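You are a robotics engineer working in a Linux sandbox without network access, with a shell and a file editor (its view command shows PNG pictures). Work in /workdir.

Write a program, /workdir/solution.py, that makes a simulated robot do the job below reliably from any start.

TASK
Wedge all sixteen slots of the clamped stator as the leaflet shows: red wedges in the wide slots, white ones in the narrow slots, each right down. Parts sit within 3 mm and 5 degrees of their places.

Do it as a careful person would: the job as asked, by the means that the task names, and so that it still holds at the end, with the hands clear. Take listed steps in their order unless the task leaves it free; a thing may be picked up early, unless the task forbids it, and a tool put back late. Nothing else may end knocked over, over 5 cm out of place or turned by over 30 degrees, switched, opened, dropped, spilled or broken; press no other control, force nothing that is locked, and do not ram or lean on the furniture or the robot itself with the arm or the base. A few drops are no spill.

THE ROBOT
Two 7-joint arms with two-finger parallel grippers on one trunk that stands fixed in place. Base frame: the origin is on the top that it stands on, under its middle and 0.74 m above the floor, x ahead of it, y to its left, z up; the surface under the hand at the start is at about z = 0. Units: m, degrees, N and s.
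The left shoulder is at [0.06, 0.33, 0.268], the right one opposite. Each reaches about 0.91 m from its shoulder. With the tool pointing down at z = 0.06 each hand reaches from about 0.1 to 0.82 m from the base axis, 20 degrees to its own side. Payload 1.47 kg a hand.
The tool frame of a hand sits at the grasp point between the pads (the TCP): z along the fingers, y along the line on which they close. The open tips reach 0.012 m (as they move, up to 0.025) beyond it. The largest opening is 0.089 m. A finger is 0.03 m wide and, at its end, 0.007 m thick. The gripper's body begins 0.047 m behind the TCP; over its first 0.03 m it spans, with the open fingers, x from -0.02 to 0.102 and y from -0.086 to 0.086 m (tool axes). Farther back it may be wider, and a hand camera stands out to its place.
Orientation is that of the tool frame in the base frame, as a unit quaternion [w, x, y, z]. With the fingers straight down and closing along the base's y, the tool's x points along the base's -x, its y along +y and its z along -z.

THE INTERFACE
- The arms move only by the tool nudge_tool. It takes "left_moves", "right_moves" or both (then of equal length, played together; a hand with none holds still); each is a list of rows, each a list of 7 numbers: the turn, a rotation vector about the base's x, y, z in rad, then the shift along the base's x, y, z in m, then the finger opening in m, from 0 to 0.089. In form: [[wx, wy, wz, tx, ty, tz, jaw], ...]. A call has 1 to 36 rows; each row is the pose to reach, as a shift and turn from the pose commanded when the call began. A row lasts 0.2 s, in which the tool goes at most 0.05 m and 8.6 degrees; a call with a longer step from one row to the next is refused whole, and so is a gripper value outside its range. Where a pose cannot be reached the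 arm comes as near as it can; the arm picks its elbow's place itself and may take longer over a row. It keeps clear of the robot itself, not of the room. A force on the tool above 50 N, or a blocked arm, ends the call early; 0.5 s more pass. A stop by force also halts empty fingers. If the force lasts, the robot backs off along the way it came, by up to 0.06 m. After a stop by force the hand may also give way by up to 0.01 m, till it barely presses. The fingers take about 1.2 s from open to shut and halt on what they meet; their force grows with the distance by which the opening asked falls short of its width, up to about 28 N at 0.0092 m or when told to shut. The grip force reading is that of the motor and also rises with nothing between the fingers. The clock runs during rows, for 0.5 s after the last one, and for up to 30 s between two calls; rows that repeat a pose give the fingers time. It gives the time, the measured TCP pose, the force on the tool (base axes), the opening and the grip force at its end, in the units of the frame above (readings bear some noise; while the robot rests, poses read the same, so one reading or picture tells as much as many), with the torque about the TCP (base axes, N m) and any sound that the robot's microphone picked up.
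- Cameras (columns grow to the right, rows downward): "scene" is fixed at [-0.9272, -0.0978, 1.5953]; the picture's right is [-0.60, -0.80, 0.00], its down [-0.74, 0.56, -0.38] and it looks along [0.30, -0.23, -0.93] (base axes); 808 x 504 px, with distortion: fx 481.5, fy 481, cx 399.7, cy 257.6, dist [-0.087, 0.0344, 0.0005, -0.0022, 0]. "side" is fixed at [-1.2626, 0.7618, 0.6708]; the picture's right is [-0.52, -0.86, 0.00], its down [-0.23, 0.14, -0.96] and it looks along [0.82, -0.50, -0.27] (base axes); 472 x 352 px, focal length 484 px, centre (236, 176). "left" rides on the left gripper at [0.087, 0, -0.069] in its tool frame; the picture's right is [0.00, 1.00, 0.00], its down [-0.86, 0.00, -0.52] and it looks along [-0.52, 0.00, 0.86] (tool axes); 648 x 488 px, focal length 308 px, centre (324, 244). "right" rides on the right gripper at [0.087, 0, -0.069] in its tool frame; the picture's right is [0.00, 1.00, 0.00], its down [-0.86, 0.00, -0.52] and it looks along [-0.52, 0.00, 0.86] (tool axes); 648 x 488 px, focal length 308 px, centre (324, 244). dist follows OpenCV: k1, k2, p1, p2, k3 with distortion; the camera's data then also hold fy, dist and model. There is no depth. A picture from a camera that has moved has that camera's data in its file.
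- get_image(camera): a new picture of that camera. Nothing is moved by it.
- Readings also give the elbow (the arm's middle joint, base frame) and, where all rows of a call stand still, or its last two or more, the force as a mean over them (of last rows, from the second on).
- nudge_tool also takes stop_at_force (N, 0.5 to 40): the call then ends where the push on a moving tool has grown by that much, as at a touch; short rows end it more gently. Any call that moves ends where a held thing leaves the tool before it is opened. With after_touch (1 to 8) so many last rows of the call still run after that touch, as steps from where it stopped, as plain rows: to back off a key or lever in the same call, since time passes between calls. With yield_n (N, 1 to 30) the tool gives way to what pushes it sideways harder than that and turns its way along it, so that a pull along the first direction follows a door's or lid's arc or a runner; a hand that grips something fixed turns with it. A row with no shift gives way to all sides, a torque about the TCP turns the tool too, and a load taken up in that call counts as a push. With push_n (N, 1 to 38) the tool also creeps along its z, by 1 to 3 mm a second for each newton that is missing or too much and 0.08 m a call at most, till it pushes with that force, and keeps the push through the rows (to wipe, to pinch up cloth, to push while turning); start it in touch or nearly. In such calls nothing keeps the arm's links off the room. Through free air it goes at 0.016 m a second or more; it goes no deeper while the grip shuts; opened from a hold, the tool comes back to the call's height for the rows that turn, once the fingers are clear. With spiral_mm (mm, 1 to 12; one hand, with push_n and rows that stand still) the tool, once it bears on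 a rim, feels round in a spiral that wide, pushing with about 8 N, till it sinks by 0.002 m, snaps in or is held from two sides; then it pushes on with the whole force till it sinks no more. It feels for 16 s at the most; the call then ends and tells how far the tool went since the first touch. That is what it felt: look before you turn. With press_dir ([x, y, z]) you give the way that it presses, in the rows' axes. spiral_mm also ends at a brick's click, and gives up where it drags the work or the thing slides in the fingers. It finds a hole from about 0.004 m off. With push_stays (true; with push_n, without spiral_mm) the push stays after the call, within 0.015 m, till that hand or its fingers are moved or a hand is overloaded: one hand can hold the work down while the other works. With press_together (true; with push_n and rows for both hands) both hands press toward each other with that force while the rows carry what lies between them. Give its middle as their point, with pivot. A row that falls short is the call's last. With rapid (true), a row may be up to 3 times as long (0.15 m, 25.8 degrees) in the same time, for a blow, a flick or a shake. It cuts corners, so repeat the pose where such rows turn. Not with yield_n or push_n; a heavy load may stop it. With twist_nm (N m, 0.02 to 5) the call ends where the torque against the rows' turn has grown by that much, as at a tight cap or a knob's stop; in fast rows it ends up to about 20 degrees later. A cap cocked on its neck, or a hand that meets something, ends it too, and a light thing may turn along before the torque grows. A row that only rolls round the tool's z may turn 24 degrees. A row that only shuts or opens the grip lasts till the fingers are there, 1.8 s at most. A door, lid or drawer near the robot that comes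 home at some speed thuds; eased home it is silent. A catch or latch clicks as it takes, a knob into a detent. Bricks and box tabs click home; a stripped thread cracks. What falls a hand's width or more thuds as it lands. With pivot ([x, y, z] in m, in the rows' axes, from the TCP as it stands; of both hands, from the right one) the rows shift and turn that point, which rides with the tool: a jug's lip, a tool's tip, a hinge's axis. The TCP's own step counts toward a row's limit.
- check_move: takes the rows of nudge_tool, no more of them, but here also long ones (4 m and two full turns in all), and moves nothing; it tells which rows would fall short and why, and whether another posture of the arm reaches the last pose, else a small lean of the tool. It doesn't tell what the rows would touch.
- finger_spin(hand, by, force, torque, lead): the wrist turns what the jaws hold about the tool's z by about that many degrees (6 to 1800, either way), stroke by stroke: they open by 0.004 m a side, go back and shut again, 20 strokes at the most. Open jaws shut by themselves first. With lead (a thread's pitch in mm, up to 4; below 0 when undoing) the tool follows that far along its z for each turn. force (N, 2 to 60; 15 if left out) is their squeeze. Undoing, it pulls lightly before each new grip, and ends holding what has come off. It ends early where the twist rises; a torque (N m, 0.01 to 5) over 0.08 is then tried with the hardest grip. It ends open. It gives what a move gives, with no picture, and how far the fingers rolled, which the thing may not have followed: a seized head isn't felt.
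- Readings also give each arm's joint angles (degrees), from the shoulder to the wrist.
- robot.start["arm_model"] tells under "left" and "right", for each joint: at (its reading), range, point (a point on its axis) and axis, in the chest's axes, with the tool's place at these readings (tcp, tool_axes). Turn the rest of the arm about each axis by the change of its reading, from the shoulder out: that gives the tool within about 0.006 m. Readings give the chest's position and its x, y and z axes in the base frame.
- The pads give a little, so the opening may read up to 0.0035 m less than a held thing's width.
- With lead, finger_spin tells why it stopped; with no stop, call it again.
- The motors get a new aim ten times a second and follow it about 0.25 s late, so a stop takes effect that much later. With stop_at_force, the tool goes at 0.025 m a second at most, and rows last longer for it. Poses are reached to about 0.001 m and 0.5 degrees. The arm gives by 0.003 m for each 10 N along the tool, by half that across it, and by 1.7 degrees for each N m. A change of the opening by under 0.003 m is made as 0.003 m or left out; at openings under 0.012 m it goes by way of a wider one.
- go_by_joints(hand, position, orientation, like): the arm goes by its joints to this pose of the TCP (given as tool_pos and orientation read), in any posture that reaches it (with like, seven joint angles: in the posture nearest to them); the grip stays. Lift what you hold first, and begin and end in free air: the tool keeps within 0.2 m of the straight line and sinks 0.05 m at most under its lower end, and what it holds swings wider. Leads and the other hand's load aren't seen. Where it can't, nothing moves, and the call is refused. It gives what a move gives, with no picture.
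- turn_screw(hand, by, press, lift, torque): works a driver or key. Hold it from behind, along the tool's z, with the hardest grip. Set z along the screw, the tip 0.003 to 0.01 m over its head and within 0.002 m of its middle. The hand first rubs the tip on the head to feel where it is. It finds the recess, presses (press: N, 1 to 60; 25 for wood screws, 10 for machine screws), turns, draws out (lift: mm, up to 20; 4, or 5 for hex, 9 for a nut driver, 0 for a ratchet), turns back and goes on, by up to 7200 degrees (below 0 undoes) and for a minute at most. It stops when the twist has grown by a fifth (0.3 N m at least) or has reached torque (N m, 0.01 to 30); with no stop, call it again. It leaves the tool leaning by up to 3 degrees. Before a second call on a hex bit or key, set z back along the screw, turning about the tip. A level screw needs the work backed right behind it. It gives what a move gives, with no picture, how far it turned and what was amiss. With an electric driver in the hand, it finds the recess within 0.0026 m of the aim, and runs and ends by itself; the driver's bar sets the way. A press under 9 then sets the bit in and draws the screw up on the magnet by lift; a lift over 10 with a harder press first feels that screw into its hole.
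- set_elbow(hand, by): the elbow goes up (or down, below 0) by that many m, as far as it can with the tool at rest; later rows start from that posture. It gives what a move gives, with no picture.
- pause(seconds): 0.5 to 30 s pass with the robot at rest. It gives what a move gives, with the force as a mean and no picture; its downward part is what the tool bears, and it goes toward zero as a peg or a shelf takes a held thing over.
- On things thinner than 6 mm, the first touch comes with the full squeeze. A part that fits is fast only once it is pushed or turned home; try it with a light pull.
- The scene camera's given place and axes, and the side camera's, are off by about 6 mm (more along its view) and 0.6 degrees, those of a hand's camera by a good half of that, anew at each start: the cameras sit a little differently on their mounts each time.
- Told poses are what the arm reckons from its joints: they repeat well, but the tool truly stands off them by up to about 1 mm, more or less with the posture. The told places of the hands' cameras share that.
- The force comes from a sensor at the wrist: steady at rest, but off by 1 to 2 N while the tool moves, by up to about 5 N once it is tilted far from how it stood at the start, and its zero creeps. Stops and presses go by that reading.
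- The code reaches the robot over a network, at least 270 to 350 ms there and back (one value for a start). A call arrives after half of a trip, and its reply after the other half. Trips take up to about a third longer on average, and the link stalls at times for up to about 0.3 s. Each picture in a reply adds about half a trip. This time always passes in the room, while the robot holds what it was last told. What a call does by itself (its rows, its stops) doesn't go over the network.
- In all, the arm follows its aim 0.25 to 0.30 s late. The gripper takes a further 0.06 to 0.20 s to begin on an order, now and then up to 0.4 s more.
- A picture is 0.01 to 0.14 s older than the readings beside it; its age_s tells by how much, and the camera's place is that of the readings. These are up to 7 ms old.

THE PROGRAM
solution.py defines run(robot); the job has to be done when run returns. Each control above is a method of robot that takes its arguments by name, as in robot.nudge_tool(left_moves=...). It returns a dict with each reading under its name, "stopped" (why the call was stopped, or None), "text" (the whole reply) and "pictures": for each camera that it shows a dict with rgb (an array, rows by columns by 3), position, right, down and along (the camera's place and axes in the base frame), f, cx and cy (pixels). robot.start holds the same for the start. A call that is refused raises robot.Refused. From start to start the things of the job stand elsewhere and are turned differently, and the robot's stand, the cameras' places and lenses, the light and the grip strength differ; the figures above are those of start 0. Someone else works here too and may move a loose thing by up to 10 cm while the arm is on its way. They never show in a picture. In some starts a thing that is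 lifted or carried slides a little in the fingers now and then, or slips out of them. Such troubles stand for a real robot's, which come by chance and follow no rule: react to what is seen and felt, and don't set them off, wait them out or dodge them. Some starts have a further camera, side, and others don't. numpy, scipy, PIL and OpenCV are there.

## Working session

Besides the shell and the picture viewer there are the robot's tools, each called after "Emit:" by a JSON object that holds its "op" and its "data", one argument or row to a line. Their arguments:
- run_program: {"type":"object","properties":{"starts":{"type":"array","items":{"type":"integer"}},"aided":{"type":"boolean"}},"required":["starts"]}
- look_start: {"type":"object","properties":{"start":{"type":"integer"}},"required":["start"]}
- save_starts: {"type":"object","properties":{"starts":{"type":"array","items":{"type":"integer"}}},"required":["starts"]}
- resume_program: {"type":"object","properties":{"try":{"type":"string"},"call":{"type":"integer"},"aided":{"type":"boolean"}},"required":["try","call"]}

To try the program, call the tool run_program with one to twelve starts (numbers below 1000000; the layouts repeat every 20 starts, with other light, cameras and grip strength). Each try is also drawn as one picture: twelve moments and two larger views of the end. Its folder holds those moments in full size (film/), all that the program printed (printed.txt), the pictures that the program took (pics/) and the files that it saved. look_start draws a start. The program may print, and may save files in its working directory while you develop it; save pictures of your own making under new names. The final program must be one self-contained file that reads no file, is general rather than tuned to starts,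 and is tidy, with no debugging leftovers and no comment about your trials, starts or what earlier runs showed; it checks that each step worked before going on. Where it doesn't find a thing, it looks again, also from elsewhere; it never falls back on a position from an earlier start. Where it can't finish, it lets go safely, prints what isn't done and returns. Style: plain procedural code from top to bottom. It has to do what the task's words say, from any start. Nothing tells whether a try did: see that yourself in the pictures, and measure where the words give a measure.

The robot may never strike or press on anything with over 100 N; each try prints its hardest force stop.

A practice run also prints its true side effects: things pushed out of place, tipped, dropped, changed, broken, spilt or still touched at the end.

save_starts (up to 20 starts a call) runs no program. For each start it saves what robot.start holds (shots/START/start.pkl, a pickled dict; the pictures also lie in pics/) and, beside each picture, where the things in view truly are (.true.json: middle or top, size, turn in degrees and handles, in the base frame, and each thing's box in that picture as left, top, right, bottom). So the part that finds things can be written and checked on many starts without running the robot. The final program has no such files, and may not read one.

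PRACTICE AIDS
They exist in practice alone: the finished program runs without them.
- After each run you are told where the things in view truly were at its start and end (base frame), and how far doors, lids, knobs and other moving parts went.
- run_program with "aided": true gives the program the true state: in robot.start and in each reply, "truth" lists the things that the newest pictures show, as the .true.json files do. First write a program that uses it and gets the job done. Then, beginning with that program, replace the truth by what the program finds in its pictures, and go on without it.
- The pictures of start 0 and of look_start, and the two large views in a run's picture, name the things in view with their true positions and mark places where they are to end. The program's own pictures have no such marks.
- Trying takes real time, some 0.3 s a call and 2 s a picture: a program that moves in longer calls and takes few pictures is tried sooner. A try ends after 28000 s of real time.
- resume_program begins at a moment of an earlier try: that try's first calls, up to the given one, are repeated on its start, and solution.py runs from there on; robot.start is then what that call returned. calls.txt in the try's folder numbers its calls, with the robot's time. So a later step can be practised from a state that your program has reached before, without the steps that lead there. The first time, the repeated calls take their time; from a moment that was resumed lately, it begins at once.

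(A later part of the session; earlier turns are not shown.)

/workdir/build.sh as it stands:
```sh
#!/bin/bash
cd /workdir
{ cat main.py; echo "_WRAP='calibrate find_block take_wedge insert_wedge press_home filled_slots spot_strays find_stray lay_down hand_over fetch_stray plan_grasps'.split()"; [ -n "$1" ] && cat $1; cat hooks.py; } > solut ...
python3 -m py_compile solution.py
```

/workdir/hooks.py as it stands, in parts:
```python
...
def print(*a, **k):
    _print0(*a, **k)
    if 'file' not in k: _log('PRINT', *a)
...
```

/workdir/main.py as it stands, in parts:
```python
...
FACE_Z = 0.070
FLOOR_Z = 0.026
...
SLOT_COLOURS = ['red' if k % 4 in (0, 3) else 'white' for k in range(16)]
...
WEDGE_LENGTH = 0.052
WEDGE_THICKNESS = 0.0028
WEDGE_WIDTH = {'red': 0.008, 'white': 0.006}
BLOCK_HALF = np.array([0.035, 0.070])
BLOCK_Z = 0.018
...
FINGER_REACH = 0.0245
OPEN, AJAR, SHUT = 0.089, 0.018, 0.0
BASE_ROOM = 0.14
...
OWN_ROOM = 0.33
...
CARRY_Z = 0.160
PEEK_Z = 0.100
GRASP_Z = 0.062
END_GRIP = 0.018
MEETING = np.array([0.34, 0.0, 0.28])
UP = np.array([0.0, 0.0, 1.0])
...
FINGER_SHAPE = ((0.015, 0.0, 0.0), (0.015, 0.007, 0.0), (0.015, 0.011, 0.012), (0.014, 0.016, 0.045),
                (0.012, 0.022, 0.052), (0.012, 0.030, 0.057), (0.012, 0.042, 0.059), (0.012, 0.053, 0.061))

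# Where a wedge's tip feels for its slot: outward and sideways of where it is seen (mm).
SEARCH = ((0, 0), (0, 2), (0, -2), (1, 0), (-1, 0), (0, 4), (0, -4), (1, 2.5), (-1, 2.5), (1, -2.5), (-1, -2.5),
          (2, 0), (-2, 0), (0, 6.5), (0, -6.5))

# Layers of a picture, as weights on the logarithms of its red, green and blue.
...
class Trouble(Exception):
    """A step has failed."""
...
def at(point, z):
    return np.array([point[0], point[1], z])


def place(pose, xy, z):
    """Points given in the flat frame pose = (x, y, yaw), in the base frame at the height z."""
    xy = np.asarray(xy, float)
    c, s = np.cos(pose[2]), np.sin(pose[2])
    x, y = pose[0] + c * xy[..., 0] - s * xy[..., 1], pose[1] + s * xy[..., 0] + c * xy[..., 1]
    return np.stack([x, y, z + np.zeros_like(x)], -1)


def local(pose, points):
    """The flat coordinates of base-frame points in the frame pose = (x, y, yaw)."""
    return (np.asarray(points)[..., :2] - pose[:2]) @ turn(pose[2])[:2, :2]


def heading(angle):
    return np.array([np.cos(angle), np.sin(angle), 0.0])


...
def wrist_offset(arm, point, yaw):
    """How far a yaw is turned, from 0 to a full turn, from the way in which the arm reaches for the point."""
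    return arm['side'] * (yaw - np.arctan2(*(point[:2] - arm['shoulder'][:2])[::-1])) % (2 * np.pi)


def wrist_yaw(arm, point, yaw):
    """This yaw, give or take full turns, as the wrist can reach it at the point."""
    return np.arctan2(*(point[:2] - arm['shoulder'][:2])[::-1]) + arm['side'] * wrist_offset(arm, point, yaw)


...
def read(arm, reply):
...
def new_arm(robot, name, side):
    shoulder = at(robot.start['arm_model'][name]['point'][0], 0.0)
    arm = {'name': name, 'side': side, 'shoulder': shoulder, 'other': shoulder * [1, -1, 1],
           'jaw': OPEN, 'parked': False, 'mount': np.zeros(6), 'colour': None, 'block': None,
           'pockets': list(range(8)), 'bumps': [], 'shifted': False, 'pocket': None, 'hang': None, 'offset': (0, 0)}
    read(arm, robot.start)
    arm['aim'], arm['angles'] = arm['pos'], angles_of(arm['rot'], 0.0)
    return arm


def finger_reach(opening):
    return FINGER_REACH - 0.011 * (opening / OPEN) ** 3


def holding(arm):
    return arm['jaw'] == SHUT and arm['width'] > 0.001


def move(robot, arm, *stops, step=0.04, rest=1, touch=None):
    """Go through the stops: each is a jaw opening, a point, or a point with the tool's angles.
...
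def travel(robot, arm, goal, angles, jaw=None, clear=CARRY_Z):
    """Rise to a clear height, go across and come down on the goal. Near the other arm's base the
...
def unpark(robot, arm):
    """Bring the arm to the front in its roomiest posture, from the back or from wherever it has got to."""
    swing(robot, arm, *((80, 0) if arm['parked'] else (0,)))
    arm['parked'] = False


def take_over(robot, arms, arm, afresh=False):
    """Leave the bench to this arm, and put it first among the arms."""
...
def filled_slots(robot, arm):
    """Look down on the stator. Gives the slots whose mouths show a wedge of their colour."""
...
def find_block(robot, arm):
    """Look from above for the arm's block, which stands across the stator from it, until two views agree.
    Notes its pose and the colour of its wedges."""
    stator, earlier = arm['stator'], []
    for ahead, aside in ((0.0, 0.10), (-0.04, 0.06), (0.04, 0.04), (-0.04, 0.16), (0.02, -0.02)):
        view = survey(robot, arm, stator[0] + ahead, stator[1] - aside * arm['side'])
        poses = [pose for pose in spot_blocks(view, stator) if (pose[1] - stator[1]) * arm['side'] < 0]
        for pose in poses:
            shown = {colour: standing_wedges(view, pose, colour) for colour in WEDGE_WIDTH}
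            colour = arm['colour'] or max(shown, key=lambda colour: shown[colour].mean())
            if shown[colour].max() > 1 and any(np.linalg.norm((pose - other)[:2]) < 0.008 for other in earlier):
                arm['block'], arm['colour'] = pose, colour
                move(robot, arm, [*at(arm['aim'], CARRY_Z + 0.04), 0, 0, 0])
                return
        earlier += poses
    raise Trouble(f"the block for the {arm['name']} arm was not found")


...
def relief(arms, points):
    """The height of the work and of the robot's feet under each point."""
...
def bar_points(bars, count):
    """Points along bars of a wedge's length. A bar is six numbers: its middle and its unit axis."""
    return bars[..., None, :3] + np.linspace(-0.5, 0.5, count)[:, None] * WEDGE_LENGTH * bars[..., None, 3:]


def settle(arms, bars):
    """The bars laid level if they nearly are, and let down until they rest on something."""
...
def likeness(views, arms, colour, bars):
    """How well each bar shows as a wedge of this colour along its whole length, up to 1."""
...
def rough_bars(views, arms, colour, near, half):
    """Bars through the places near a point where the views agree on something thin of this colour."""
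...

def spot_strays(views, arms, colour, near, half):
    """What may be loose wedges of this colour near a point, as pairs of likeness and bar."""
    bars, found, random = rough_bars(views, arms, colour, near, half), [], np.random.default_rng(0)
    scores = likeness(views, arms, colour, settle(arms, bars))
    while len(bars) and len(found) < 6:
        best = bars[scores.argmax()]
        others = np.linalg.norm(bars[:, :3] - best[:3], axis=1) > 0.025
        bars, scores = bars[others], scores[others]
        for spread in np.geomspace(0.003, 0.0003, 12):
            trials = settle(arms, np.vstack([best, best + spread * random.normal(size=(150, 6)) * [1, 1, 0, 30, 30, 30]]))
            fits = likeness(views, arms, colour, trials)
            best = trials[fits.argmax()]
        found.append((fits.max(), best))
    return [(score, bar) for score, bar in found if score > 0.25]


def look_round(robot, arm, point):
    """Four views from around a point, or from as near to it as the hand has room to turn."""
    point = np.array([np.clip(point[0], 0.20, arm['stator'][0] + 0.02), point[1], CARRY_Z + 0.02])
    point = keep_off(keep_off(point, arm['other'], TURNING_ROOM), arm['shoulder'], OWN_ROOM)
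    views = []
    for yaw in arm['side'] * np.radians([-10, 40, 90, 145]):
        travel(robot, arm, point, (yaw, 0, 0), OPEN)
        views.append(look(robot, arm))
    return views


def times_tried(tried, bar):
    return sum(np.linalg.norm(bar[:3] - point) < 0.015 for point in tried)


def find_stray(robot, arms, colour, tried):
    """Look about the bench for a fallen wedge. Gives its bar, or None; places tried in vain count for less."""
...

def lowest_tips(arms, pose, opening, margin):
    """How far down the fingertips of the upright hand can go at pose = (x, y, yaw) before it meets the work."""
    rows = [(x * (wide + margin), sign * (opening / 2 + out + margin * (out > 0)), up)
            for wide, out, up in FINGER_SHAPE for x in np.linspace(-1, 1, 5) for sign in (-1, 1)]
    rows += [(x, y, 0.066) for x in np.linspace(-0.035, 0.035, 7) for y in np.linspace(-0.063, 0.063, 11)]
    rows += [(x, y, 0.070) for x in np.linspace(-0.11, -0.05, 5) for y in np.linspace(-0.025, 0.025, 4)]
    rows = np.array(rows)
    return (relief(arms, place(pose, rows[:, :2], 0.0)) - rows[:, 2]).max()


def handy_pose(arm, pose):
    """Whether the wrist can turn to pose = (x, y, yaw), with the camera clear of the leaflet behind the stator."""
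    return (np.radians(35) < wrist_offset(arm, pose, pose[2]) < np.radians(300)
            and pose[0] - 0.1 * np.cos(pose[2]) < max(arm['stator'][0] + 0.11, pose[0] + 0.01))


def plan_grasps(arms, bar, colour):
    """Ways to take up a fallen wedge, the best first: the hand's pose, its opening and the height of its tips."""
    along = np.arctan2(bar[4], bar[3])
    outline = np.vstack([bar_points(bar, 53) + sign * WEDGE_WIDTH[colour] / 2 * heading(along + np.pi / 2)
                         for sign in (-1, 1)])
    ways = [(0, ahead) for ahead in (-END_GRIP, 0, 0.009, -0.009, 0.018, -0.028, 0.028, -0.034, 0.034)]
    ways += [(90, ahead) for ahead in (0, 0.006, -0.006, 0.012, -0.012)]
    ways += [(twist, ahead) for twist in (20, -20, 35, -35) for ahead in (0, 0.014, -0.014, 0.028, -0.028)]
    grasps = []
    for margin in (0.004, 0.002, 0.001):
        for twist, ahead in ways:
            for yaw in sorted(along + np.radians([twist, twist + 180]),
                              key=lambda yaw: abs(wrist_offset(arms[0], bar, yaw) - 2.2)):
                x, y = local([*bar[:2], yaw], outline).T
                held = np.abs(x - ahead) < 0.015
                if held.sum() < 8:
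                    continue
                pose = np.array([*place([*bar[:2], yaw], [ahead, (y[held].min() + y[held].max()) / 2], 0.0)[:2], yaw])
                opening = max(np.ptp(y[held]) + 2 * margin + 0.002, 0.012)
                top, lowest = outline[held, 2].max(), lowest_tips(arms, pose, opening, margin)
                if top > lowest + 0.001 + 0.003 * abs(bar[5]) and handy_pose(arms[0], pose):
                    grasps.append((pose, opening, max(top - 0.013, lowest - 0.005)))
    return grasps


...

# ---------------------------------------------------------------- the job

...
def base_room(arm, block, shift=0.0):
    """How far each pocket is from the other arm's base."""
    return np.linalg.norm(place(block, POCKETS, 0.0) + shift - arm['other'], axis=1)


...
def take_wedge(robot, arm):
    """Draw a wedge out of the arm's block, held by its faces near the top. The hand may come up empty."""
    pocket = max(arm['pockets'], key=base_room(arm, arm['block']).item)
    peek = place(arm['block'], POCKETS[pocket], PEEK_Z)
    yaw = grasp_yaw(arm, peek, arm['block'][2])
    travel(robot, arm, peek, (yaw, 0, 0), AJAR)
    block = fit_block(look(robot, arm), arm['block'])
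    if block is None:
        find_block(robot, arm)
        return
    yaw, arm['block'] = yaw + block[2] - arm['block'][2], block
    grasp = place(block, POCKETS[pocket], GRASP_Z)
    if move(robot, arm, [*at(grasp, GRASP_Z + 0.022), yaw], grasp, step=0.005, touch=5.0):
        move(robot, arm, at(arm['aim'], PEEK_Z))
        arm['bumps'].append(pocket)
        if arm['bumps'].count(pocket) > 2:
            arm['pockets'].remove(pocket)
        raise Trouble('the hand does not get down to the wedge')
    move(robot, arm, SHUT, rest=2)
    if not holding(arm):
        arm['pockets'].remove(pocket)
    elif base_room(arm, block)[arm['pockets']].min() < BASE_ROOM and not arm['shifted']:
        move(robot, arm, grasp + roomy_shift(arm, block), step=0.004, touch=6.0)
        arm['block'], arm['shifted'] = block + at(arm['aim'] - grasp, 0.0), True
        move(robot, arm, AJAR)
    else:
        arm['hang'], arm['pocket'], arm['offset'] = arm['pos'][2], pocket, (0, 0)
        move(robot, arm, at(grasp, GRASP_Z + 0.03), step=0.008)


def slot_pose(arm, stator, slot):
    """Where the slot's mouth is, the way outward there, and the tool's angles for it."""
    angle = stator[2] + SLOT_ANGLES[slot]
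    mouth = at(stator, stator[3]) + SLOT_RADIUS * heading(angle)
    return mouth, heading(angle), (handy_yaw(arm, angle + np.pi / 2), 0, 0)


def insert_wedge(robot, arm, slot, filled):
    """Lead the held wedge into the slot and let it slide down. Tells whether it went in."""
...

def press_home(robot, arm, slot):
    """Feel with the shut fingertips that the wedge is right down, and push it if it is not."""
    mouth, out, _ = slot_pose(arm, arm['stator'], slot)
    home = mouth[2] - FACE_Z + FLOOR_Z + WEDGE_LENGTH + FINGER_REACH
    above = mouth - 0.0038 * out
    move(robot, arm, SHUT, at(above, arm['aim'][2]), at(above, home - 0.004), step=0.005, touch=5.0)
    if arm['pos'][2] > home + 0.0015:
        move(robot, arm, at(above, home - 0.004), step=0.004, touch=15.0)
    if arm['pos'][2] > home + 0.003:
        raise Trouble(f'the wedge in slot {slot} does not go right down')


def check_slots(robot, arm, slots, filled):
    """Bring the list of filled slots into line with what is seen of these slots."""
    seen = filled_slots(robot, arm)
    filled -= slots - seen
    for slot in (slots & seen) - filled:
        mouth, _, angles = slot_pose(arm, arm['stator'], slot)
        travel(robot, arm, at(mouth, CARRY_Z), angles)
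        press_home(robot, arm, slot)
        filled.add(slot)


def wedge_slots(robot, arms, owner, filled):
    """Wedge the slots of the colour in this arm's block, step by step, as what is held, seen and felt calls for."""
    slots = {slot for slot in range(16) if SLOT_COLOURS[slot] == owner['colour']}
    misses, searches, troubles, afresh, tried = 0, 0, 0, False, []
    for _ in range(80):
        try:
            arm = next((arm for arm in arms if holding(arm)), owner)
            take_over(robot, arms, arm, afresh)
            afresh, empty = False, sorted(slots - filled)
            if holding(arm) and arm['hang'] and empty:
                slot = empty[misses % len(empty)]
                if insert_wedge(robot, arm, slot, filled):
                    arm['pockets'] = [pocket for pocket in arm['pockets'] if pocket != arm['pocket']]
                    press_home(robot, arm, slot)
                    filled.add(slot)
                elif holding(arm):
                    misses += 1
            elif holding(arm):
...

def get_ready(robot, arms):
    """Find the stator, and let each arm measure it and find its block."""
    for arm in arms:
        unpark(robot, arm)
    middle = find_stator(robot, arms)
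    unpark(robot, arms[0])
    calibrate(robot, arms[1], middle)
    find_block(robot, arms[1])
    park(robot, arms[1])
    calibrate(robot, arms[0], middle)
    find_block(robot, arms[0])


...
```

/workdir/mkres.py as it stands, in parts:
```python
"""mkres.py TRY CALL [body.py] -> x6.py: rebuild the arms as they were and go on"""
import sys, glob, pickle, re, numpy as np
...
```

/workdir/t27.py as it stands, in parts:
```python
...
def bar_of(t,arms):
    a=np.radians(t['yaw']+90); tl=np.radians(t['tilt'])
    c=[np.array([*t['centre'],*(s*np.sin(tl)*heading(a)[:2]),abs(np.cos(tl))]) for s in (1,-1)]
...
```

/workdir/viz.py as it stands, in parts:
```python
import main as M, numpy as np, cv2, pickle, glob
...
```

```bash
cd /workdir && ./lg 021_start10 "image|travel" 150
```

```text
2 455.1 nudge r lay_down<_TEST [0.1942, -0.0053, 0.0252] F [0.5, 0.1, 0.9] w 0.0084 [55, 3, 11, 153, -1, 22, -51] stopped in row 29 (right hand): the 
3 457.2 nudge r lay_down<_TEST [0.1949, -0.0051, 0.0296] F [0.2, 0.1, -0.6] w 0.0204 [55, 2, 11, 153, 0, 23, -52]  
4 459.3 nudge r lay_down<_TEST [0.2162, 0.0069, 0.0302] F [0.0, 0.3, -0.3] w 0.0204 [54, 5, 10, 149, -2, 24, -53]  
5 461.2 nudge r lay_down<_TEST [0.2161, 0.007, 0.1597] F [0.3, 0.0, -0.4] w 0.0204 [53, -13, 10, 143, 3, 50, -57]  
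       lay_down -> None
      truth [('wide', [0.203, -0.019, 0.002], 30.0, 90)]
BLOCK []
9 475.1 nudge r _drag<_TEST [0.2031, -0.0181, 0.0273] F [0.2, 0.0, 0.7] w 0.0 [52, 1, 12, 155, 0, 23, -54] stopped in row 29 (right hand): the force o
10 476.6 nudge r _drag<_TEST [0.203, -0.0179, 0.0272] F [-0.1, -0.3, 2.4] w 0.0 [52, 2, 12, 155, 0, 23, -54]  
DRAG [0.   0.03 0.  ] 0.001
11 479.5 nudge r _drag<_TEST [0.2033, 0.0119, 0.027] F [0.0, -0.7, 2.7] w 0.0 [53, 6, 13, 149, -3, 24, -50]  
12 480.8 nudge r _drag<_TEST [0.2023, 0.0118, 0.0359] F [0.1, 0.1, -0.6] w 0.0 [53, 4, 13, 149, -2, 26, -51]  
      truth [('wide', [0.202, 0.007, 0.002], 30.0, 90)]
BLOCK []
16 495.6 nudge r _drag<_TEST [0.2022, 0.0071, 0.0274] F [0.2, -0.1, 0.4] w 0.0 [51, 5, 14, 150, -2, 24, -51] stopped in row 29 (right hand): the force
17 497.1 nudge r _drag<_TEST [0.2023, 0.0074, 0.0272] F [-0.2, -1.2, 4.4] w 0.0 [51, 5, 14, 150, -3, 24, -50]  
DRAG [ 0.   -0.03  0.  ] 0.002
18 500.0 nudge r _drag<_TEST [0.2022, -0.0219, 0.027] F [0.0, 1.8, 4.4] w 0.0 [50, 1, 14, 156, 0, 22, -54]  
19 501.3 nudge r _drag<_TEST [0.2018, -0.0235, 0.0356] F [0.2, 0.2, -0.1] w 0.0 [50, 0, 14, 156, 0, 24, -55]  
      truth [('wide', [0.204, -0.019, 0.002], 29.0, 90)]
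BLOCK [([0.314, 0.095, 0.009], -108.0)]
23 516.1 nudge r _drag<_TEST [0.2101, -0.0151, 0.0273] F [0.2, -0.4, 0.7] w 0.0 [48, 2, 15, 153, -1, 23, -53] stopped in row 29 (right hand): the forc
24 517.6 nudge r _drag<_TEST [0.21, -0.0151, 0.0244] F [-0.3, 0.3, 0.6] w 0.0 [48, 3, 15, 153, -2, 22, -53]  
DRAG [0.   0.03 0.  ] 0.003
25 520.5 nudge r _drag<_TEST [0.2097, 0.0147, 0.0245] F [0.1, 0.0, 0.0] w 0.0 [50, 7, 15, 148, -4, 24, -49]  
26 521.8 nudge r _drag<_TEST [0.2098, 0.0147, 0.0338] F [0.2, 0.0, -0.4] w 0.0 [49, 5, 16, 148, -3, 26, -50]  
      truth [('wide', [0.2, -0.021, 0.002], 29.0, 90)]
BLOCK []
30 536.8 nudge r _drag<_TEST [0.194, -0.0242, 0.027] F [0.4, -0.1, 1.0] w 0.0 [47, 0, 18, 157, 0, 22, -53] stopped in row 29 (right hand): the force o
31 538.3 nudge r _drag<_TEST [0.1941, -0.0239, 0.0266] F [-0.1, -0.9, 4.0] w 0.0 [47, 0, 18, 157, 0, 22, -52]  
DRAG [ 0.   -0.03  0.  ] 0.002
32 539.8 nudge r _drag<_TEST [0.1946, -0.0297, 0.0267] F [0.2, -0.3, -0.5] w 0.0024 [47, 0, 18, 158, 0, 21, -53] stopped in row 4 (right hand): the fo
33 541.1 nudge r _drag<_TEST [0.1939, -0.0299, 0.0367] F [0.0, 0.1, 0.0] w 0.0 [48, -2, 18, 158, 2, 24, -55]  stops so far: 1, the hardest at 50 N
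      truth [('wide', [0.207, -0.023, 0.002], 30.0, 90)]
BLOCK [([0.314, 0.095, 0.009], -108.0)]
37 556.6 nudge r _drag<_TEST [0.3687, 0.0778, 0.0425] F [0.1, -0.2, 0.6] w 0.0 [40, 24, 12, 118, -8, 37, -13] stopped in row 26 (right hand): the forc
38 558.2 nudge r _drag<_TEST [0.3687, 0.0779, 0.0424] F [-0.4, -0.7, 2.4] w 0.0 [40, 24, 12, 118, -8, 37, -13]  stops so far: 1, the hardest at 50 N
DRAG [-0.0114  0.0037  0.    ] 0.001
39 560.3 nudge r _drag<_TEST [0.3577, 0.0813, 0.0422] F [1.3, -1.2, 2.7] w 0.0 [41, 23, 12, 119, -8, 37, -12]  stops so far: 1, the hardest at 50 N
40 561.6 nudge r _drag<_TEST [0.3567, 0.0813, 0.0513] F [0.1, 0.2, -0.3] w 0.0 [41, 22, 13, 119, -8, 38, -12]  stops so far: 1, the hardest at 50 N
      truth [('wide', [0.207, -0.023, 0.002], 30.0, 90)]
BLOCK []
44 575.7 nudge r _drag<_TEST [0.3689, 0.0777, 0.0424] F [0.3, 0.2, 0.3] w 0.0 [39, 24, 13, 119, -8, 37, -13] stopped in row 26 (right hand): the force
45 577.2 nudge r _drag<_TEST [0.3688, 0.0776, 0.0423] F [-0.8, -1.4, 3.9] w 0.0 [39, 24, 13, 118, -8, 37, -13]  stops so far: 1, the hardest at 50 N
DRAG [-0.0114  0.0037  0.    ] 0.002
46 579.3 nudge r _drag<_TEST [0.3589, 0.0815, 0.0424] F [1.6, -0.5, 3.5] w 0.0 [40, 24, 13, 119, -9, 37, -12]  stops so far: 1, the hardest at 50 N
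47 580.6 nudge r _drag<_TEST [0.3565, 0.0809, 0.0498] F [0.0, 0.1, -0.3] w 0.0 [40, 22, 14, 120, -8, 37, -12]  stops so far: 1, the hardest at 50 N
      truth [('wide', [0.207, -0.023, 0.002], 30.0, 90)]
BLOCK []
```

```bash
cd /workdir && tail -n +26 x4.py; grep -h -B1 PROBE runs/01[678]*/log.txt | grep -E "PROBE|50 N|above" | sed 's/head pan, tilt: \[[^]]*\]//' | cut -c1-170 | grep -v "'bore'" | tail -50
```

```text
        probe('bore', (0, 0), 0, jaw, FLOOR_Z)
    for jaw in (0.0, 0.013):
        for xy in ((0, 0.003), (0, 0.006), (0, 0.009), (0, 0.012), (0.004, 0), (0.008, 0), (0.012, 0)):
            probe('bore', xy, 0, jaw, FLOOR_Z)
    for x in (0.085, 0.09, 0.10, 0.11, 0.12):
        probe('radial', (-x, 0), -np.pi / 2, 0.014, 0)
    for x in (0.078, 0.083, 0.089, 0.095):
        probe('tangent', (-x, 0), 0, 0.062, 0)
        probe('tangent', (-x, 0), 0, 0.014, 0)
    for y in (0.107, 0.115, 0.125, 0.14):
        probe('clamp radial', (0, -y), 0, 0.014, 0)
    for y in (0.114, 0.12):
        probe('clamp tangent', (0, y), -np.pi / 2, 0.062, 0)
    travel(robot, arm, at(middle, .3), (0, .5, 0)); look(robot, arm)
PROBE bore (0, 0) 0 0.0 tip z 0.0258 [-0.3 -0.5  0.9]
PROBE bore (0, 0) 0 0.012 tip z 0.0265 [-0.5 -0.8  1. ]
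PROBE bore (0, 0) 0 0.016 tip z 0.0266 [-0.3 -0.1 -0.3]
PROBE bore (0, 0) 0 0.02 tip z 0.0266 [-0.2 -0.8  0.7]
PROBE bore (0, 0) 0 0.026 tip z 0.0265 [-0.5 -0.6  0.7]
PROBE bore (0, 0) 0 0.034 tip z 0.0298 [-0.4 -0.9  0.4]
PROBE bore (0, 0.003) 0 0.0 tip z 0.0257 [-0.6 -0.4  1. ]
PROBE bore (0, 0.006) 0 0.0 tip z 0.0258 [-0.8 -0.7  0.4]
PROBE bore (0, 0.009) 0 0.0 tip z 0.0257 [-0.5 -0.4  0.5]
PROBE bore (0, 0.012) 0 0.0 tip z 0.0256 [-0.2 -0.4  0.1]
PROBE bore (0.004, 0) 0 0.0 tip z 0.0257 [-0.5 -0.6  0.5]
PROBE bore (0.008, 0) 0 0.0 tip z 0.0256 [-0.3 -0.2  0.2]
PROBE bore (0.012, 0) 0 0.0 tip z 0.0258 [-0.2 -0.4  0. ]
PROBE bore (0, 0.003) 0 0.013 tip z 0.0265 [-1.1 -0.3  0.5]
PROBE bore (0, 0.006) 0 0.013 tip z 0.0264 [-0.6 -0.3  0.3]
PROBE bore (0, 0.009) 0 0.013 tip z 0.0292 [-1.3 -0.9  2.9]
PROBE bore (0, 0.012) 0 0.013 tip z 0.052 [-0.3 -0.5  0. ]
PROBE bore (0.004, 0) 0 0.013 tip z 0.0265 [-0.5 -0.5  1.4]
PROBE bore (0.008, 0) 0 0.013 tip z 0.0264 [-0.8 -0.2  0.4]
PROBE bore (0.012, 0) 0 0.013 tip z 0.0292 [-0.7 -1.1  1.4]
PROBE radial (-0.085, 0) -90 0.014 tip z 0.033 [-2.8 -0.6  1.5]
PROBE radial (-0.09, 0) -90 0.014 tip z 0.0291 [-2.7 -0.7  1.8]
PROBE radial (-0.1, 0) -90 0.014 tip z 0.0251 [-1.1 -0.7  0.2]
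87 242.4 nudge r probe<_TEST [0.2132, 0.0094, 0.0441] F [-0.6, 0.1, -0.3] w 0.0141 [3, 6, 60, 149, -12, 28, -15] stopped in row 18 (right hand): the force on the tool pas
PROBE radial (-0.11, 0) -90 0.014 tip z 0.0196 [-0.6  0.1 -0.3]
89 249.7 nudge r probe<_TEST [0.2043, 0.0109, 0.0275] F [-1.9, -0.9, 0.5] w 0.0141 [6, 11, 56, 149, -22, 26, -6] stopped in row 22 (right hand): the force on the tool pas
PROBE radial (-0.12, 0) -90 0.014 tip z 0.003 [-1.9 -0.9  0.5]
PROBE tangent (-0.078, 0) 0 0.062 tip z 0.014 [-1.  -0.7  1.1]
PROBE tangent (-0.078, 0) 0 0.014 tip z 0.0186 [-0.9 -0.5  1.5]
PROBE tangent (-0.083, 0) 0 0.062 tip z 0.015 [-1.8 -0.1  4.8]
PROBE tangent (-0.083, 0) 0 0.014 tip z 0.0186 [-0.4 -0.1  0.7]
PROBE tangent (-0.089, 0) 0 0.062 tip z -0.0037 [-0.6  0.2  0.9]
PROBE tangent (-0.089, 0) 0 0.014 tip z 0.0008 [-0.5 -0.3  0.6]
PROBE tangent (-0.095, 0) 0 0.062 tip z -0.0039 [-0.8 -0.6  0.6]
PROBE tangent (-0.095, 0) 0 0.014 tip z 0.0005 [-0.8 -0.4  0.3]
PROBE clamp radial (0, -0.107) 0 0.014 tip z 0.0342 [-0.6 -1.2  1.2]
PROBE clamp radial (0, -0.115) 0 0.014 tip z 0.026 [-1.6 -2.   0.9]
PROBE clamp radial (0, -0.125) 0 0.014 tip z 0.0214 [-0.6 -0.5  0.9]
PROBE clamp radial (0, -0.14) 0 0.014 tip z 0.0521 [-0.3  0.2  1.4]
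115 356.3 nudge r probe<_TEST [0.3239, 0.1242, 0.0206] F [-0.7, 0.2, 0.2] w 0.0621 [28, 33, 33, 114, -28, 39, -10]  stops so far: 2, the hardest at 50 N
PROBE clamp tangent (0, 0.114) -90 0.062 tip z -0.0039 [-0.7  0.2  0.2]
117 363.8 nudge r probe<_TEST [0.3244, 0.1301, 0.0206] F [-0.7, 0.4, 0.2] w 0.0621 [29, 34, 32, 113, -28, 40, -10]  stops so far: 2, the hardest at 50 N
PROBE clamp tangent (0, 0.12) -90 0.062 tip z -0.0039 [-0.7  0.4  0.2]
```

```bash
cd /workdir && python3 - <<'E'
s=open('main.py').read()
old=s[s.index("def lowest_tips"):s.index("def handy_pose")]
new='''def lowest_tips(arms, pose, opening, margin):
    """How far down the fingertips of the upright hand can go at pose = (x, y, yaw) before it meets the work."""
    rows = [(x * (wide + margin), sign * (opening / 2 + out + margin * (out > 0)), up)
            for wide, out, up in FINGER_SHAPE for x in (-1, -0.5, 0, 0.5, 1) for sign in (-1, 1)]
    rows = np.vstack([rows, BODY_SHAPE])
    return (relief(arms, place(pose, rows[:, :2], 0.0)) - rows[:, 2]).max()


'''
s=s.replace(old,new)
s=s.replace('''(0.012, 0.042, 0.059), (0.012, 0.053, 0.061))
''','''(0.012, 0.042, 0.059), (0.012, 0.053, 0.061))

# The underside of the gripper's body and camera: ahead, aside, and the height over the fingertips (m).
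BODY_SHAPE = np.array([(x, y, 0.066) for x in np.linspace(-0.035, 0.024, 6) for y in np.linspace(-0.063, 0.063, 11)]
                      + [(x, y, 0.070) for x in np.linspace(-0.11, -0.05, 5) for y in np.linspace(-0.025, 0.025, 4)])
''')
s=s.replace("for twist in (20, -20, 35, -35) for ahead in (0, 0.014, -0.014, 0.028, -0.028)]","for twist in (20, -20, 70, -70, 35, -35, 55, -55)\n             for ahead in (0, 0.012, -0.012, 0.024, -0.024)]")
open('main.py','w').write(s)
E
cat > t28.py <<'E'
from t27 import *
import time
def plan_drag(arms, bar, colour):
    poses = [np.array([*(point + ahead * heading(yaw))[:2], yaw]) for point in bar_points(bar, 13)[[6, 5, 7, 4, 8, 3, 9, 2, 10, 1, 11]]
             for ahead in (0, -0.009, 0.009) for yaw in np.radians(range(0, 360, 15))]
    poses = [pose for pose in poses if handy_pose(arms[0], pose) and lowest_tips(arms, pose, SHUT, 0.001) < bar[2]]
    best=(0,None,None)
    for way in np.radians(range(0, 360, 30)):
        for size in (0.01, 0.02, 0.035, 0.05):
            shift = size * heading(way)
            moved = settle(arms, np.array([[*(bar[:3] + shift), *bar[3:]]]))[0]
            poses_ = [p for p in poses if lowest_tips(arms, p + shift, SHUT, 0.001) < bar[2]] if size==0.01 else [p for p in poses_ if lowest_tips(arms, p + shift, SHUT, 0.001) < bar[2]]
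            if moved[2] > bar[2] + 0.001 or not poses_: break
            n=len(plan_grasps(arms, moved, colour))
            if n>best[0]: best=(n,shift,local(poses_[0],bar))
    return len(poses),best
for run,f,t,arm,o in S:
    arm=dict(arm,pockets=[])
    arms=[arm,o]; b=bar_of(t,arms); col='red' if t['name'][0]=='w' else 'white'
    if np.linalg.norm(at(b,0)-arm['shoulder'])<OWN_ROOM: arms=arms[::-1]
    r=plan_grasps(arms,b,col)
    if len(r)<3:
        t0=time.time()
        print(f[5:-4],local(arm['stator'],b).round(3)*1000,b[2].round(3),b[3:].round(2),len(r),[local(g[0],b)*1000 for g in r],plan_drag(arms,b,col),round(time.time()-t0,1))
E
python3 t28.py
```

```text
013_start34/v0171 [-19.  -0.] 0.027 [0.02 1.   0.  ] 0 [] (51, (10, array([0.02, 0.  , 0.  ]), array([0.01, 0.  ]))) 0.5
015_start17/v0102 [-44. 118.] 0.001 [0.91 0.41 0.  ] 0 [] (11, (40, array([0.04, 0.02, 0.  ]), array([-0.  , -0.01]))) 1.4
015_start17/v0139 [-8. 10.] 0.027 [-0.72 -0.69  0.  ] 0 [] (137, (5, array([ 0.01, -0.01,  0.  ]), array([0., 0.]))) 0.7
015_start17/v0244 [ 43. -55.] 0.019 [-0.6 -0.8  0. ] 1 [array([ 24.  , -20.12])] (1, (44, array([-0.03, -0.04,  0.  ]), array([ 0.01, -0.02]))) 1.6
015_start19/v0119 [-18. 109.] 0.001 [0.91 0.41 0.  ] 0 [] (0, (0, None, None)) 0.1
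015_start21/v0119 [16.  9.] 0.027 [ 0.45 -0.89  0.  ] 0 [] (37, (16, array([-0.02, -0.01,  0.  ]), array([0.01, 0.  ]))) 0.4
019_start17/v0067 [-80.  58.] 0.001 [-0.09  1.    0.  ] 0 [] (3, (88, array([-0.04, -0.03,  0.  ]), array([ 0.01, -0.01]))) 1.3
019_start17/v0380 [-268.  185.] 0.001 [ 0.91 -0.41  0.  ] 0 [] (0, (0, None, None)) 0.1
019_start19/v0067 [ 21. 110.] 0.001 [ 0.99 -0.12  0.  ] 0 [] (0, (0, None, None)) 0.1
019_start19/v0236 [-9. -5.] 0.027 [ 0.52 -0.86  0.  ] 2 [array([0., 0.]), array([0., 0.])] (187, (18, array([0.01, 0.  , 0.  ]), array([0., 0.]))) 0.8
019_start19/v0814 [-3. 14.] 0.033 [ 0.96 -0.12  0.24] 0 [] (116, (13, array([ 0.01, -0.02,  0.  ]), array([0., 0.]))) 0.8
019_start24/v0101 [ 16. 124.] 0.001 [ 0.64 -0.77  0.  ] 0 [] (44, (55, array([-0.05,  0.  ,  0.  ]), array([-0.01, -0.  ]))) 1.2
019_start24/v0650 [14.  5.] 0.027 [ 0.28 -0.96  0.  ] 0 [] (121, (5, array([-0.01,  0.  ,  0.  ]), array([0., 0.]))) 0.7
```

```bash
cd /workdir && cp main.py main_v4.py && python3 - <<'E'
s=open('main.py').read()
def swap(a,b,new):
    global s
    i,j=s.index(a),s.index(b)
    s=s[:i]+new+s[j:]

swap("def spot_strays","def look_round",'''def propped(arms, bar):
    """Whether a bar lies level, stands upright, or has something to lean on."""
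    line = bar_points(bar, 13)
    around = line[line[:, 2] >= bar[2], None] + np.array([0.007 * heading(angle) for angle in range(6)])
    return not 0 < abs(bar[5]) < 0.98 or (relief(arms, around) > around[..., 2] - 0.005).any()


def spot_strays(views, arms, colour, near, half):
    """What may be loose wedges of this colour near a point, as pairs of likeness and bar."""
    bars, found, random = rough_bars(views, arms, colour, near, half), [], np.random.default_rng(0)
    scores = likeness(views, arms, colour, settle(arms, bars))
    while len(bars) and len(found) < 6:
        best = bars[scores.argmax()]
        others = np.linalg.norm(bars[:, :3] - best[:3], axis=1) > 0.025
        bars, scores = bars[others], scores[others]
        for spread in np.geomspace(0.003, 0.0003, 12):
            changes = spread * random.normal(size=(150, 6)) * [1, 1, 0, 30, 30, 30]
            trials = settle(arms, np.vstack([best, best + changes]))
            fits = likeness(views, arms, colour, trials)
            best = trials[fits.argmax()]
        found.append((fits.max(), best))
    return [(score, bar) for score, bar in found if score > 0.3 and propped(arms, bar)]


''')

swap("def plan_grasps","# ---------------------------------------------------------------- the job",'''def by_its_end(pose, bar):
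    """Whether the hand at this pose has a level wedge where the other hand can take it from."""
    return bar[5] == 0 and np.allclose(local(pose, bar), (END_GRIP, 0), atol=0.0005)


def plan_grasps(arms, bar, colour):
    """Ways to take up a fallen wedge, the best first: the hand's pose, its opening and the height of its tips."""
    along = np.arctan2(bar[4], bar[3])
    outline = np.vstack([bar_points(bar, 53) + sign * WEDGE_WIDTH[colour] / 2 * heading(along + np.pi / 2)
                         for sign in (-1, 1)])
    ways = [(0, ahead) for ahead in (-END_GRIP, 0, 0.009, -0.009, 0.018, -0.028, 0.028, -0.034, 0.034)]
    ways += [(twist, ahead) for twist in (20, -20, 90, 35, -35, 70, -70, 55, -55)
             for ahead in (0, 0.012, -0.012, 0.024, -0.024)]
    grasps = []
    for margin in (0.004, 0.002, 0.001):
        for twist, ahead in ways:
            for yaw in sorted(along + np.radians([twist, twist + 180]),
                              key=lambda yaw: abs(wrist_offset(arms[0], bar, yaw) - 2.2)):
                x, y = local([*bar[:2], yaw], outline).T
                held = np.abs(x - ahead) < 0.015
                if held.sum() < 8:
                    continue
                pose = hand_pose(bar, yaw, ahead, (y[held].min() + y[held].max()) / 2)
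                opening = max(np.ptp(y[held]) + 2 * margin + 0.002, 0.012)
                top, lowest = outline[held, 2].max(), lowest_tips(arms, pose, opening, margin)
                if top > lowest + 0.001 + 0.003 * abs(bar[5]) and handy_pose(arms[0], pose):
                    grasps.append((pose, opening, max(top - 0.013, lowest - 0.005)))
    return sorted(grasps, key=lambda grasp: not by_its_end(grasp[0], bar))


def plan_drag(arms, bar, colour):
    """How to draw a fallen wedge to where the jaws have most room for it: the hand's pose, the height of the
    wedge under it, and the shift. None if the fingertips cannot get at it."""
    points = sorted(bar_points(bar, 13)[1:-1], key=lambda point: np.linalg.norm(point - bar[:3]))
    presses = [(hand_pose(point, yaw, ahead), point[2]) for point in points
               for ahead in (0, -0.009, 0.009) for yaw in np.radians(range(0, 360, 15))]
    most, best = 0, None
    for way in np.radians(range(0, 360, 30)):
        clear = presses
        for size in np.arange(0, 0.051, 0.01):
            shift = size * heading(way)
            moved = settle(arms, np.array([[*(bar[:3] + shift), *bar[3:]]]))[0]
            clear = [(pose, top) for pose, top in clear
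                     if handy_pose(arms[0], pose + shift) and lowest_tips(arms, pose + shift, SHUT, 0.001) < top]
            if moved[2] > bar[2] + 0.001 or not clear:
                break
            count = len(plan_grasps(arms, moved, colour)) if size else 0
            if count > most:
                most, best = count, (*clear[0], shift)
    return best


def drag(robot, arm, pose, top, shift):
    """Press the shut fingertips lightly on something at the height top, and draw it along."""
    travel(robot, arm, at(pose, CARRY_Z), (wrist_yaw(arm, pose, pose[2]), 0, 0), SHUT)
    move(robot, arm, at(pose, top + FINGER_REACH - 0.004), step=0.005, touch=3.0)
    if arm['pos'][2] < top + FINGER_REACH + 0.008:
        move(robot, arm, arm['pos'] - 0.0012 * UP)
        move(robot, arm, arm['aim'] + shift + 0.002 * shift / np.linalg.norm(shift), step=0.003, touch=6.0)
    move(robot, arm, at(arm['aim'], CARRY_Z))


def make_room(robot, arms, owner, bar):
    """Draw a fallen wedge out of a tight place; failing that, draw its empty block a little away from it."""
    plan = plan_drag(arms, bar, owner['colour'])
    if plan is not None:
        drag(robot, arms[0], *plan)
    elif not owner['eased'] and (np.abs(local(owner['block'], bar)) < BLOCK_HALF + 0.03).all():
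        away = at(owner['block'] - owner['stator'][:3], 0.0)
        shift, owner['eased'] = 0.025 * away / np.linalg.norm(away), True
        drag(robot, arms[0], hand_pose(owner['block'], np.arctan2(-away[1], -away[0])), BLOCK_Z, shift)
        owner['block'] = owner['block'] + shift


def lay_down(robot, arms):
    """Lay the held wedge on a level place with room around it, and tip it over if it stands."""
    arm, best = arms[0], -np.inf
    disc = np.array([radius * heading(angle) for radius in (0.01, 0.022, 0.033) for angle in np.arange(0, 6.3, 0.3)])
    spots = [at(arm['stator'], 0.0) + radius * heading(angle)
             for radius in (0.14, 0.16, 0.18) for angle in np.radians(range(90, 271, 15))]
    for spot in [at(arm['block'], 0.0)] + spots:
        level = relief(arms, spot + disc)
        room = min(np.linalg.norm(spot - arm['other']) - BASE_ROOM, np.linalg.norm(spot) - BASE_ROOM,
                   np.linalg.norm(spot - arm['shoulder']) - OWN_ROOM + 0.06, 0.06)
        for yaw in arm['side'] * np.radians([60, 30, 90, 0, 120]):
            trial = hand_pose(spot, yaw, *-np.array(arm['offset']))
            score = room - 3 * (max(level.max(), lowest_tips(arms, trial, 0.05, 0.004)) - level.min())
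            if score > best and handy_pose(arm, trial):
                best, pose, floor = score, trial, level.min()
    travel(robot, arm, at(pose, CARRY_Z), (pose[2], 0, 0))
    if holding(arm):
        move(robot, arm, at(pose, floor + FINGER_REACH - 0.004), step=0.005, touch=2.5)
    freed = arm['aim'] + 0.009 * UP
    move(robot, arm, min(arm['width'] + 0.012, OPEN), freed)
    move(robot, arm, freed + 0.025 * heading(pose[2] + np.pi / 2), step=0.005, touch=3.0)
    move(robot, arm, at(arm['aim'], CARRY_Z))


def hand_over(robot, giver, taker):
    """Pass on a wedge that is held level by one end, so that the other hand has it lengthwise by its faces."""
    for height, pitch in ((CARRY_Z + 0.02, 0), (MEETING[2], 0), (MEETING[2], -60)):
        travel(robot, giver, at(MEETING, height), np.radians([0, pitch, 0]))
        if not holding(giver):
            return
    unpark(robot, taker)
    by_faces = giver['width'] < WEDGE_THICKNESS + 0.0015
    angles = np.radians([0, 30, 0]) if by_faces else taker['side'] * np.radians([90, 0, 30])
    outward, fingers = -giver['rot'][:, 0], giver['rot'][:, 2]
    grasp = (giver['pos'] + (FINGER_REACH - (0.003 if by_faces else 0.001)) * fingers
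             + (END_GRIP - WEDGE_LENGTH / 2 + GRASP_Z) * outward)
    before = grasp + 0.05 * outward
    if not (move(robot, taker, AJAR, [*before, *angles], rest=2) or move(robot, taker, grasp, step=0.004, touch=3.0)):
        move(robot, taker, SHUT, rest=2)
    if holding(taker):
        taker['hang'], taker['pocket'], taker['offset'] = GRASP_Z, None, (0, 0)
        move(robot, giver, AJAR, giver['aim'] - 0.03 * fingers, step=0.008)
    move(robot, taker, before, step=0.01)
    for arm in (giver, taker):
        move(robot, arm, [*(arm['aim'] + [0, 0.16 * arm['side'], 0]), 0, 0, 0])


def pick_up(robot, arm, pose, opening, tips):
    """Shut the jaws on a fallen wedge and lift it, unless it is caught on something."""
    travel(robot, arm, at(pose, CARRY_Z), (wrist_yaw(arm, pose, pose[2]), 0, 0), opening)
    move(robot, arm, at(pose, tips + finger_reach(opening)), step=0.005, touch=3.0)
    if arm['pos'][2] < tips + finger_reach(opening) + 0.011:
        move(robot, arm, SHUT, rest=2)
    if move(robot, arm, arm['aim'] + 0.02 * UP, step=0.004, touch=8.0):
        move(robot, arm, opening)
    move(robot, arm, at(arm['aim'], CARRY_Z), step=0.015)


def fetch_stray(robot, arms, owner, tried):
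    """Find a fallen wedge and take it up, or make room to. If it is caught by its end, pass it to the other hand."""
    colour = owner['colour']
    bar = find_stray(robot, arms, colour, tried)
    if bar is None:
        return
    tries = times_tried(tried, bar)
    tried.append(bar[:3])
    take_over(robot, arms, arms[not OWN_ROOM < np.linalg.norm(at(bar, 0.0) - arms[0]['shoulder']) < 0.65])
    arm = arms[0]
    found = spot_strays(look_round(robot, arm, bar), arms, colour, bar, 0.04)
    if not found:
        return
    bar = max(found, key=lambda pair: pair[0])[1]
    grasps = plan_grasps(arms, bar, colour)
    if not grasps or tries == 2:
        make_room(robot, arms, owner, bar)
        return
    pose, opening, tips = grasps[tries ** 2 % len(grasps)]
    arm['hang'], arm['offset'] = None, local(pose, bar)
    pick_up(robot, arm, pose, opening, tips)
    if holding(arm):
        tried.pop()
        if by_its_end(pose, bar) and arm['width'] < WEDGE_WIDTH[colour] + 0.002:
            hand_over(robot, *arms)


''')

s=s.replace('''def lowest_tips(arms, pose''','''def hand_pose(point, yaw, ahead=0.0, aside=0.0):
    """The flat pose (x, y, yaw) of a hand that stands so far ahead of a point and aside."""
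    return np.array([*place([*point[:2], yaw], [ahead, aside], 0.0)[:2], yaw])


def lowest_tips(arms, pose''')
s=s.replace("'shifted': False, 'pocket'","'shifted': False, 'eased': False,\n           'pocket'")

swap("def press_home","def get_ready",'''def press_home(robot, arm, slot):
    """Feel with the shut fingertips whether the wedge is right down, and push it if it is not. Tells whether it is."""
    mouth, out, _ = slot_pose(arm, arm['stator'], slot)
    home = mouth[2] - FACE_Z + FLOOR_Z + WEDGE_LENGTH + FINGER_REACH
    above = mouth - 0.0038 * out
    move(robot, arm, SHUT, at(above, arm['aim'][2]), at(above, home - 0.004), step=0.005, touch=5.0)
    if arm['pos'][2] > home + 0.0015:
        move(robot, arm, at(above, home - 0.004), step=0.004, touch=15.0)
    return arm['pos'][2] < home + 0.003


def check_slots(robot, arm, slots, filled):
    """Bring the list of filled slots into line with what is seen and felt of these slots."""
    seen = filled_slots(robot, arm)
    filled -= slots - seen
    for slot in (slots & seen) - filled:
        mouth, _, angles = slot_pose(arm, arm['stator'], slot)
        travel(robot, arm, at(mouth, CARRY_Z), angles)
        if press_home(robot, arm, slot):
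            filled.add(slot)


def wedge_slots(robot, arms, owner, filled):
    """Wedge the slots of the colour in this arm's block, step by step, as what is held, seen and felt calls for."""
    slots = {slot for slot in range(16) if SLOT_COLOURS[slot] == owner['colour']}
    misses, searches, troubles, afresh, tried = 0, 0, 0, False, []
    for _ in range(90):
        try:
            arm = next((arm for arm in arms if holding(arm)), owner)
            take_over(robot, arms, arm, afresh)
            afresh, empty = False, sorted(slots - filled)
            if holding(arm) and arm['hang'] and empty:
                slot = empty[misses % len(empty)]
                if insert_wedge(robot, arm, slot, filled):
                    arm['pockets'] = [pocket for pocket in arm['pockets'] if pocket != arm['pocket']]
                    if press_home(robot, arm, slot):
                        filled.add(slot)
                misses += slot not in filled
            elif holding(arm):
                lay_down(robot, arms)
            elif owner['pockets'] and empty:
                take_wedge(robot, arm)
            else:
                check_slots(robot, arm, slots, filled)
                if slots <= filled or searches >= 16:
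                    return
                if not owner['pockets']:
                    searches += 1
                    fetch_stray(robot, arms, owner, tried)
        except Trouble as trouble:
            print('Trouble:', trouble)
            troubles, afresh = troubles + 1, True
            if troubles > 10:
                return


''')
open('main.py','w').write(s)
E
sed -i "s/_WRAP='calibrate/_WRAP='plan_drag make_room calibrate/" build.sh; python3 -m py_compile main.py; grep -n "spot \[" runs/019_start17/log.txt | sed -n 30,50p | cut -c1-200
```

```text
673:       spot [(0.44, [0.212, 0.135, 0.022, 0.355, 0.436, 0.827]), (0.39, [0.245, 0.12, 0.001, 0.14, -0.99, 0.0]), (0.37, [0.308, 0.035, 0.088, -0.35, 0.645, 0.679]), (0.29, [0.283, 0.07, 0.087, -0.
686:       spot [(0.4, [0.246, 0.12, 0.001, 0.138, -0.99, 0.0]), (0.4, [0.219, 0.124, 0.001, 1.0, 0.001, 0.0])]
699:       spot [(0.41, [0.22, 0.125, 0.001, 0.999, 0.032, 0.0]), (0.39, [0.246, 0.12, 0.001, 0.139, -0.99, 0.0]), (0.37, [0.248, 0.096, 0.023, -0.052, -0.436, 0.899])]
712:       spot [(0.41, [0.246, 0.12, 0.001, 0.135, -0.991, 0.0]), (0.4, [0.219, 0.124, 0.001, 1.0, 0.029, 0.0]), (0.4, [0.217, 0.124, 0.001, 1.0, 0.027, 0.0]), (0.39, [0.088, 0.23, 0.019, 0.597, -0.3
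725:       spot [(0.54, [0.389, 0.48, 0.02, -0.45, -0.45, 0.771]), (0.39, [0.222, 0.124, 0.001, 1.0, -0.006, 0.0]), (0.37, [0.246, 0.118, 0.001, -0.144, 0.99, 0.0]), (0.35, [0.369, 0.473, 0.006, -0.97
748:       spot [(0.4, [0.221, 0.127, 0.008, 0.95, 0.143, 0.276]), (0.4, [0.245, 0.12, 0.001, 0.14, -0.99, 0.0]), (0.36, [0.308, 0.035, 0.088, -0.369, 0.64, 0.674]), (0.28, [0.283, 0.07, 0.087, -0.1, 
761:       spot [(0.41, [0.246, 0.12, 0.001, 0.137, -0.991, 0.0]), (0.39, [0.219, 0.124, 0.001, 1.0, 0.001, 0.0])]
774:       spot [(0.42, [0.222, 0.125, 0.001, 1.0, 0.023, 0.0]), (0.42, [0.217, 0.125, 0.001, -1.0, -0.029, 0.0]), (0.39, [0.246, 0.12, 0.001, -0.141, 0.99, 0.0]), (0.36, [0.248, 0.096, 0.023, -0.057,
787:       spot [(0.41, [0.246, 0.119, 0.001, 0.133, -0.991, 0.0]), (0.4, [0.22, 0.124, 0.001, 0.999, 0.032, 0.0]), (0.38, [0.088, 0.23, 0.018, 0.601, -0.395, 0.694])]
800:       spot [(0.39, [0.389, 0.493, 0.021, -0.561, -0.173, 0.809]), (0.39, [0.219, 0.124, 0.001, 1.0, 0.007, 0.0]), (0.36, [0.246, 0.119, 0.001, -0.147, 0.989, 0.0]), (0.34, [0.368, 0.472, 0.007, -
814:       spot [(0.41, [0.246, 0.12, 0.001, -0.132, 0.991, 0.0]), (0.41, [0.246, 0.12, 0.001, 0.132, -0.991, 0.0]), (0.41, [0.219, 0.124, 0.001, 1.0, 0.007, 0.0]), (0.27, [0.232, 0.129, 0.024, -0.316
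833:       spot [(0.42, [0.221, 0.126, 0.005, 0.987, 0.058, 0.147]), (0.41, [0.219, 0.124, 0.001, 1.0, -0.013, 0.0]), (0.39, [0.245, 0.12, 0.001, 0.133, -0.991, 0.0]), (0.29, [0.325, 0.108, 0.087, -0.
846:       spot [(0.41, [0.219, 0.124, 0.001, 1.0, 0.005, 0.0]), (0.4, [0.246, 0.12, 0.001, 0.141, -0.99, 0.0]), (0.4, [0.246, 0.12, 0.001, -0.14, 0.99, 0.0])]
859:       spot [(0.42, [0.246, 0.12, 0.005, 0.129, -0.983, 0.127]), (0.41, [0.22, 0.125, 0.001, 1.0, 0.03, 0.0]), (0.36, [0.248, 0.096, 0.023, -0.053, -0.433, 0.9])]
872:       spot [(0.42, [0.058, 0.247, 0.001, 0.907, -0.421, 0.0]), (0.41, [0.246, 0.12, 0.001, 0.138, -0.99, 0.0]), (0.39, [0.222, 0.124, 0.001, 1.0, 0.027, 0.0]), (0.31, [0.247, 0.113, 0.001, -0.127
885:       spot [(0.49, [0.393, 0.491, 0.015, -0.29, -0.774, 0.562]), (0.39, [0.219, 0.124, 0.001, -1.0, -0.004, 0.0]), (0.37, [0.246, 0.119, 0.001, -0.147, 0.989, 0.0]), (0.3, [0.369, 0.473, 0.006, -
899:       spot [(0.67, [0.087, 0.243, 0.018, 0.717, 0.053, 0.695]), (0.67, [0.087, 0.243, 0.018, 0.724, 0.048, 0.688])]
918:       spot [(0.42, [0.221, 0.126, 0.005, 0.989, 0.059, 0.138]), (0.4, [0.245, 0.12, 0.001, 0.136, -0.991, 0.0]), (0.36, [0.308, 0.036, 0.088, -0.34, 0.63, 0.698]), (0.28, [0.282, 0.07, 0.087, -0.
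931:       spot [(0.41, [0.246, 0.12, 0.001, -0.135, 0.991, 0.0]), (0.41, [0.246, 0.12, 0.001, 0.141, -0.99, 0.0]), (0.41, [0.216, 0.124, 0.001, 1.0, 0.006, 0.0])]
944:       spot [(0.42, [0.22, 0.125, 0.001, 1.0, 0.03, 0.0]), (0.39, [0.246, 0.12, 0.001, 0.136, -0.991, 0.0]), (0.34, [0.248, 0.099, 0.016, 0.037, -0.811, 0.585])]
957:       spot [(0.42, [0.059, 0.246, 0.001, 0.909, -0.416, 0.0]), (0.41, [0.247, 0.12, 0.001, 0.134, -0.991, 0.0]), (0.39, [0.219, 0.124, 0.001, 0.999, 0.033, 0.0]), (0.3, [0.248, 0.113, 0.001, -0.1
```

```bash
cd /workdir && python3 - <<'E'
s=open('main.py').read()
old=s[s.index("    if move(robot, arm, [*at(grasp, GRASP_Z + 0.022), yaw]"):s.index("    elif base_room(arm, block)[arm['pockets']].min()")]
new='''    stopped = move(robot, arm, [*at(grasp, GRASP_Z + 0.022), yaw], grasp, step=0.005, touch=5.0)
    if not stopped:
        move(robot, arm, SHUT, rest=2)
    if not holding(arm):
        move(robot, arm, at(arm['aim'], PEEK_Z))
        arm['failed'].append(pocket)
        if arm['failed'].count(pocket) > (2 if stopped else 1):
            arm['pockets'].remove(pocket)
        if stopped:
            raise Trouble('the hand does not get down to the wedge')
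'''
s=s.replace(old,new).replace("'bumps': []","'failed': []")
s=s.replace("arm['block'], arm['colour'] = pose, colour\n","arm.update(block=pose, colour=colour, pockets=list(range(8)), failed=[])\n")
open('main.py','w').write(s)
m=open('mkres.py').read().replace("'bumps': []","'failed': [], 'eased': False"); open('mkres.py','w').write(m)
E
sed -i 's/^_SEED, _DROPS, _U = .*/_SEED, _DROPS, _U = 1, (3, 12), (0.25, 1.05)/' x5.py; ./build.sh x5.py
```

```text
(no output)
```

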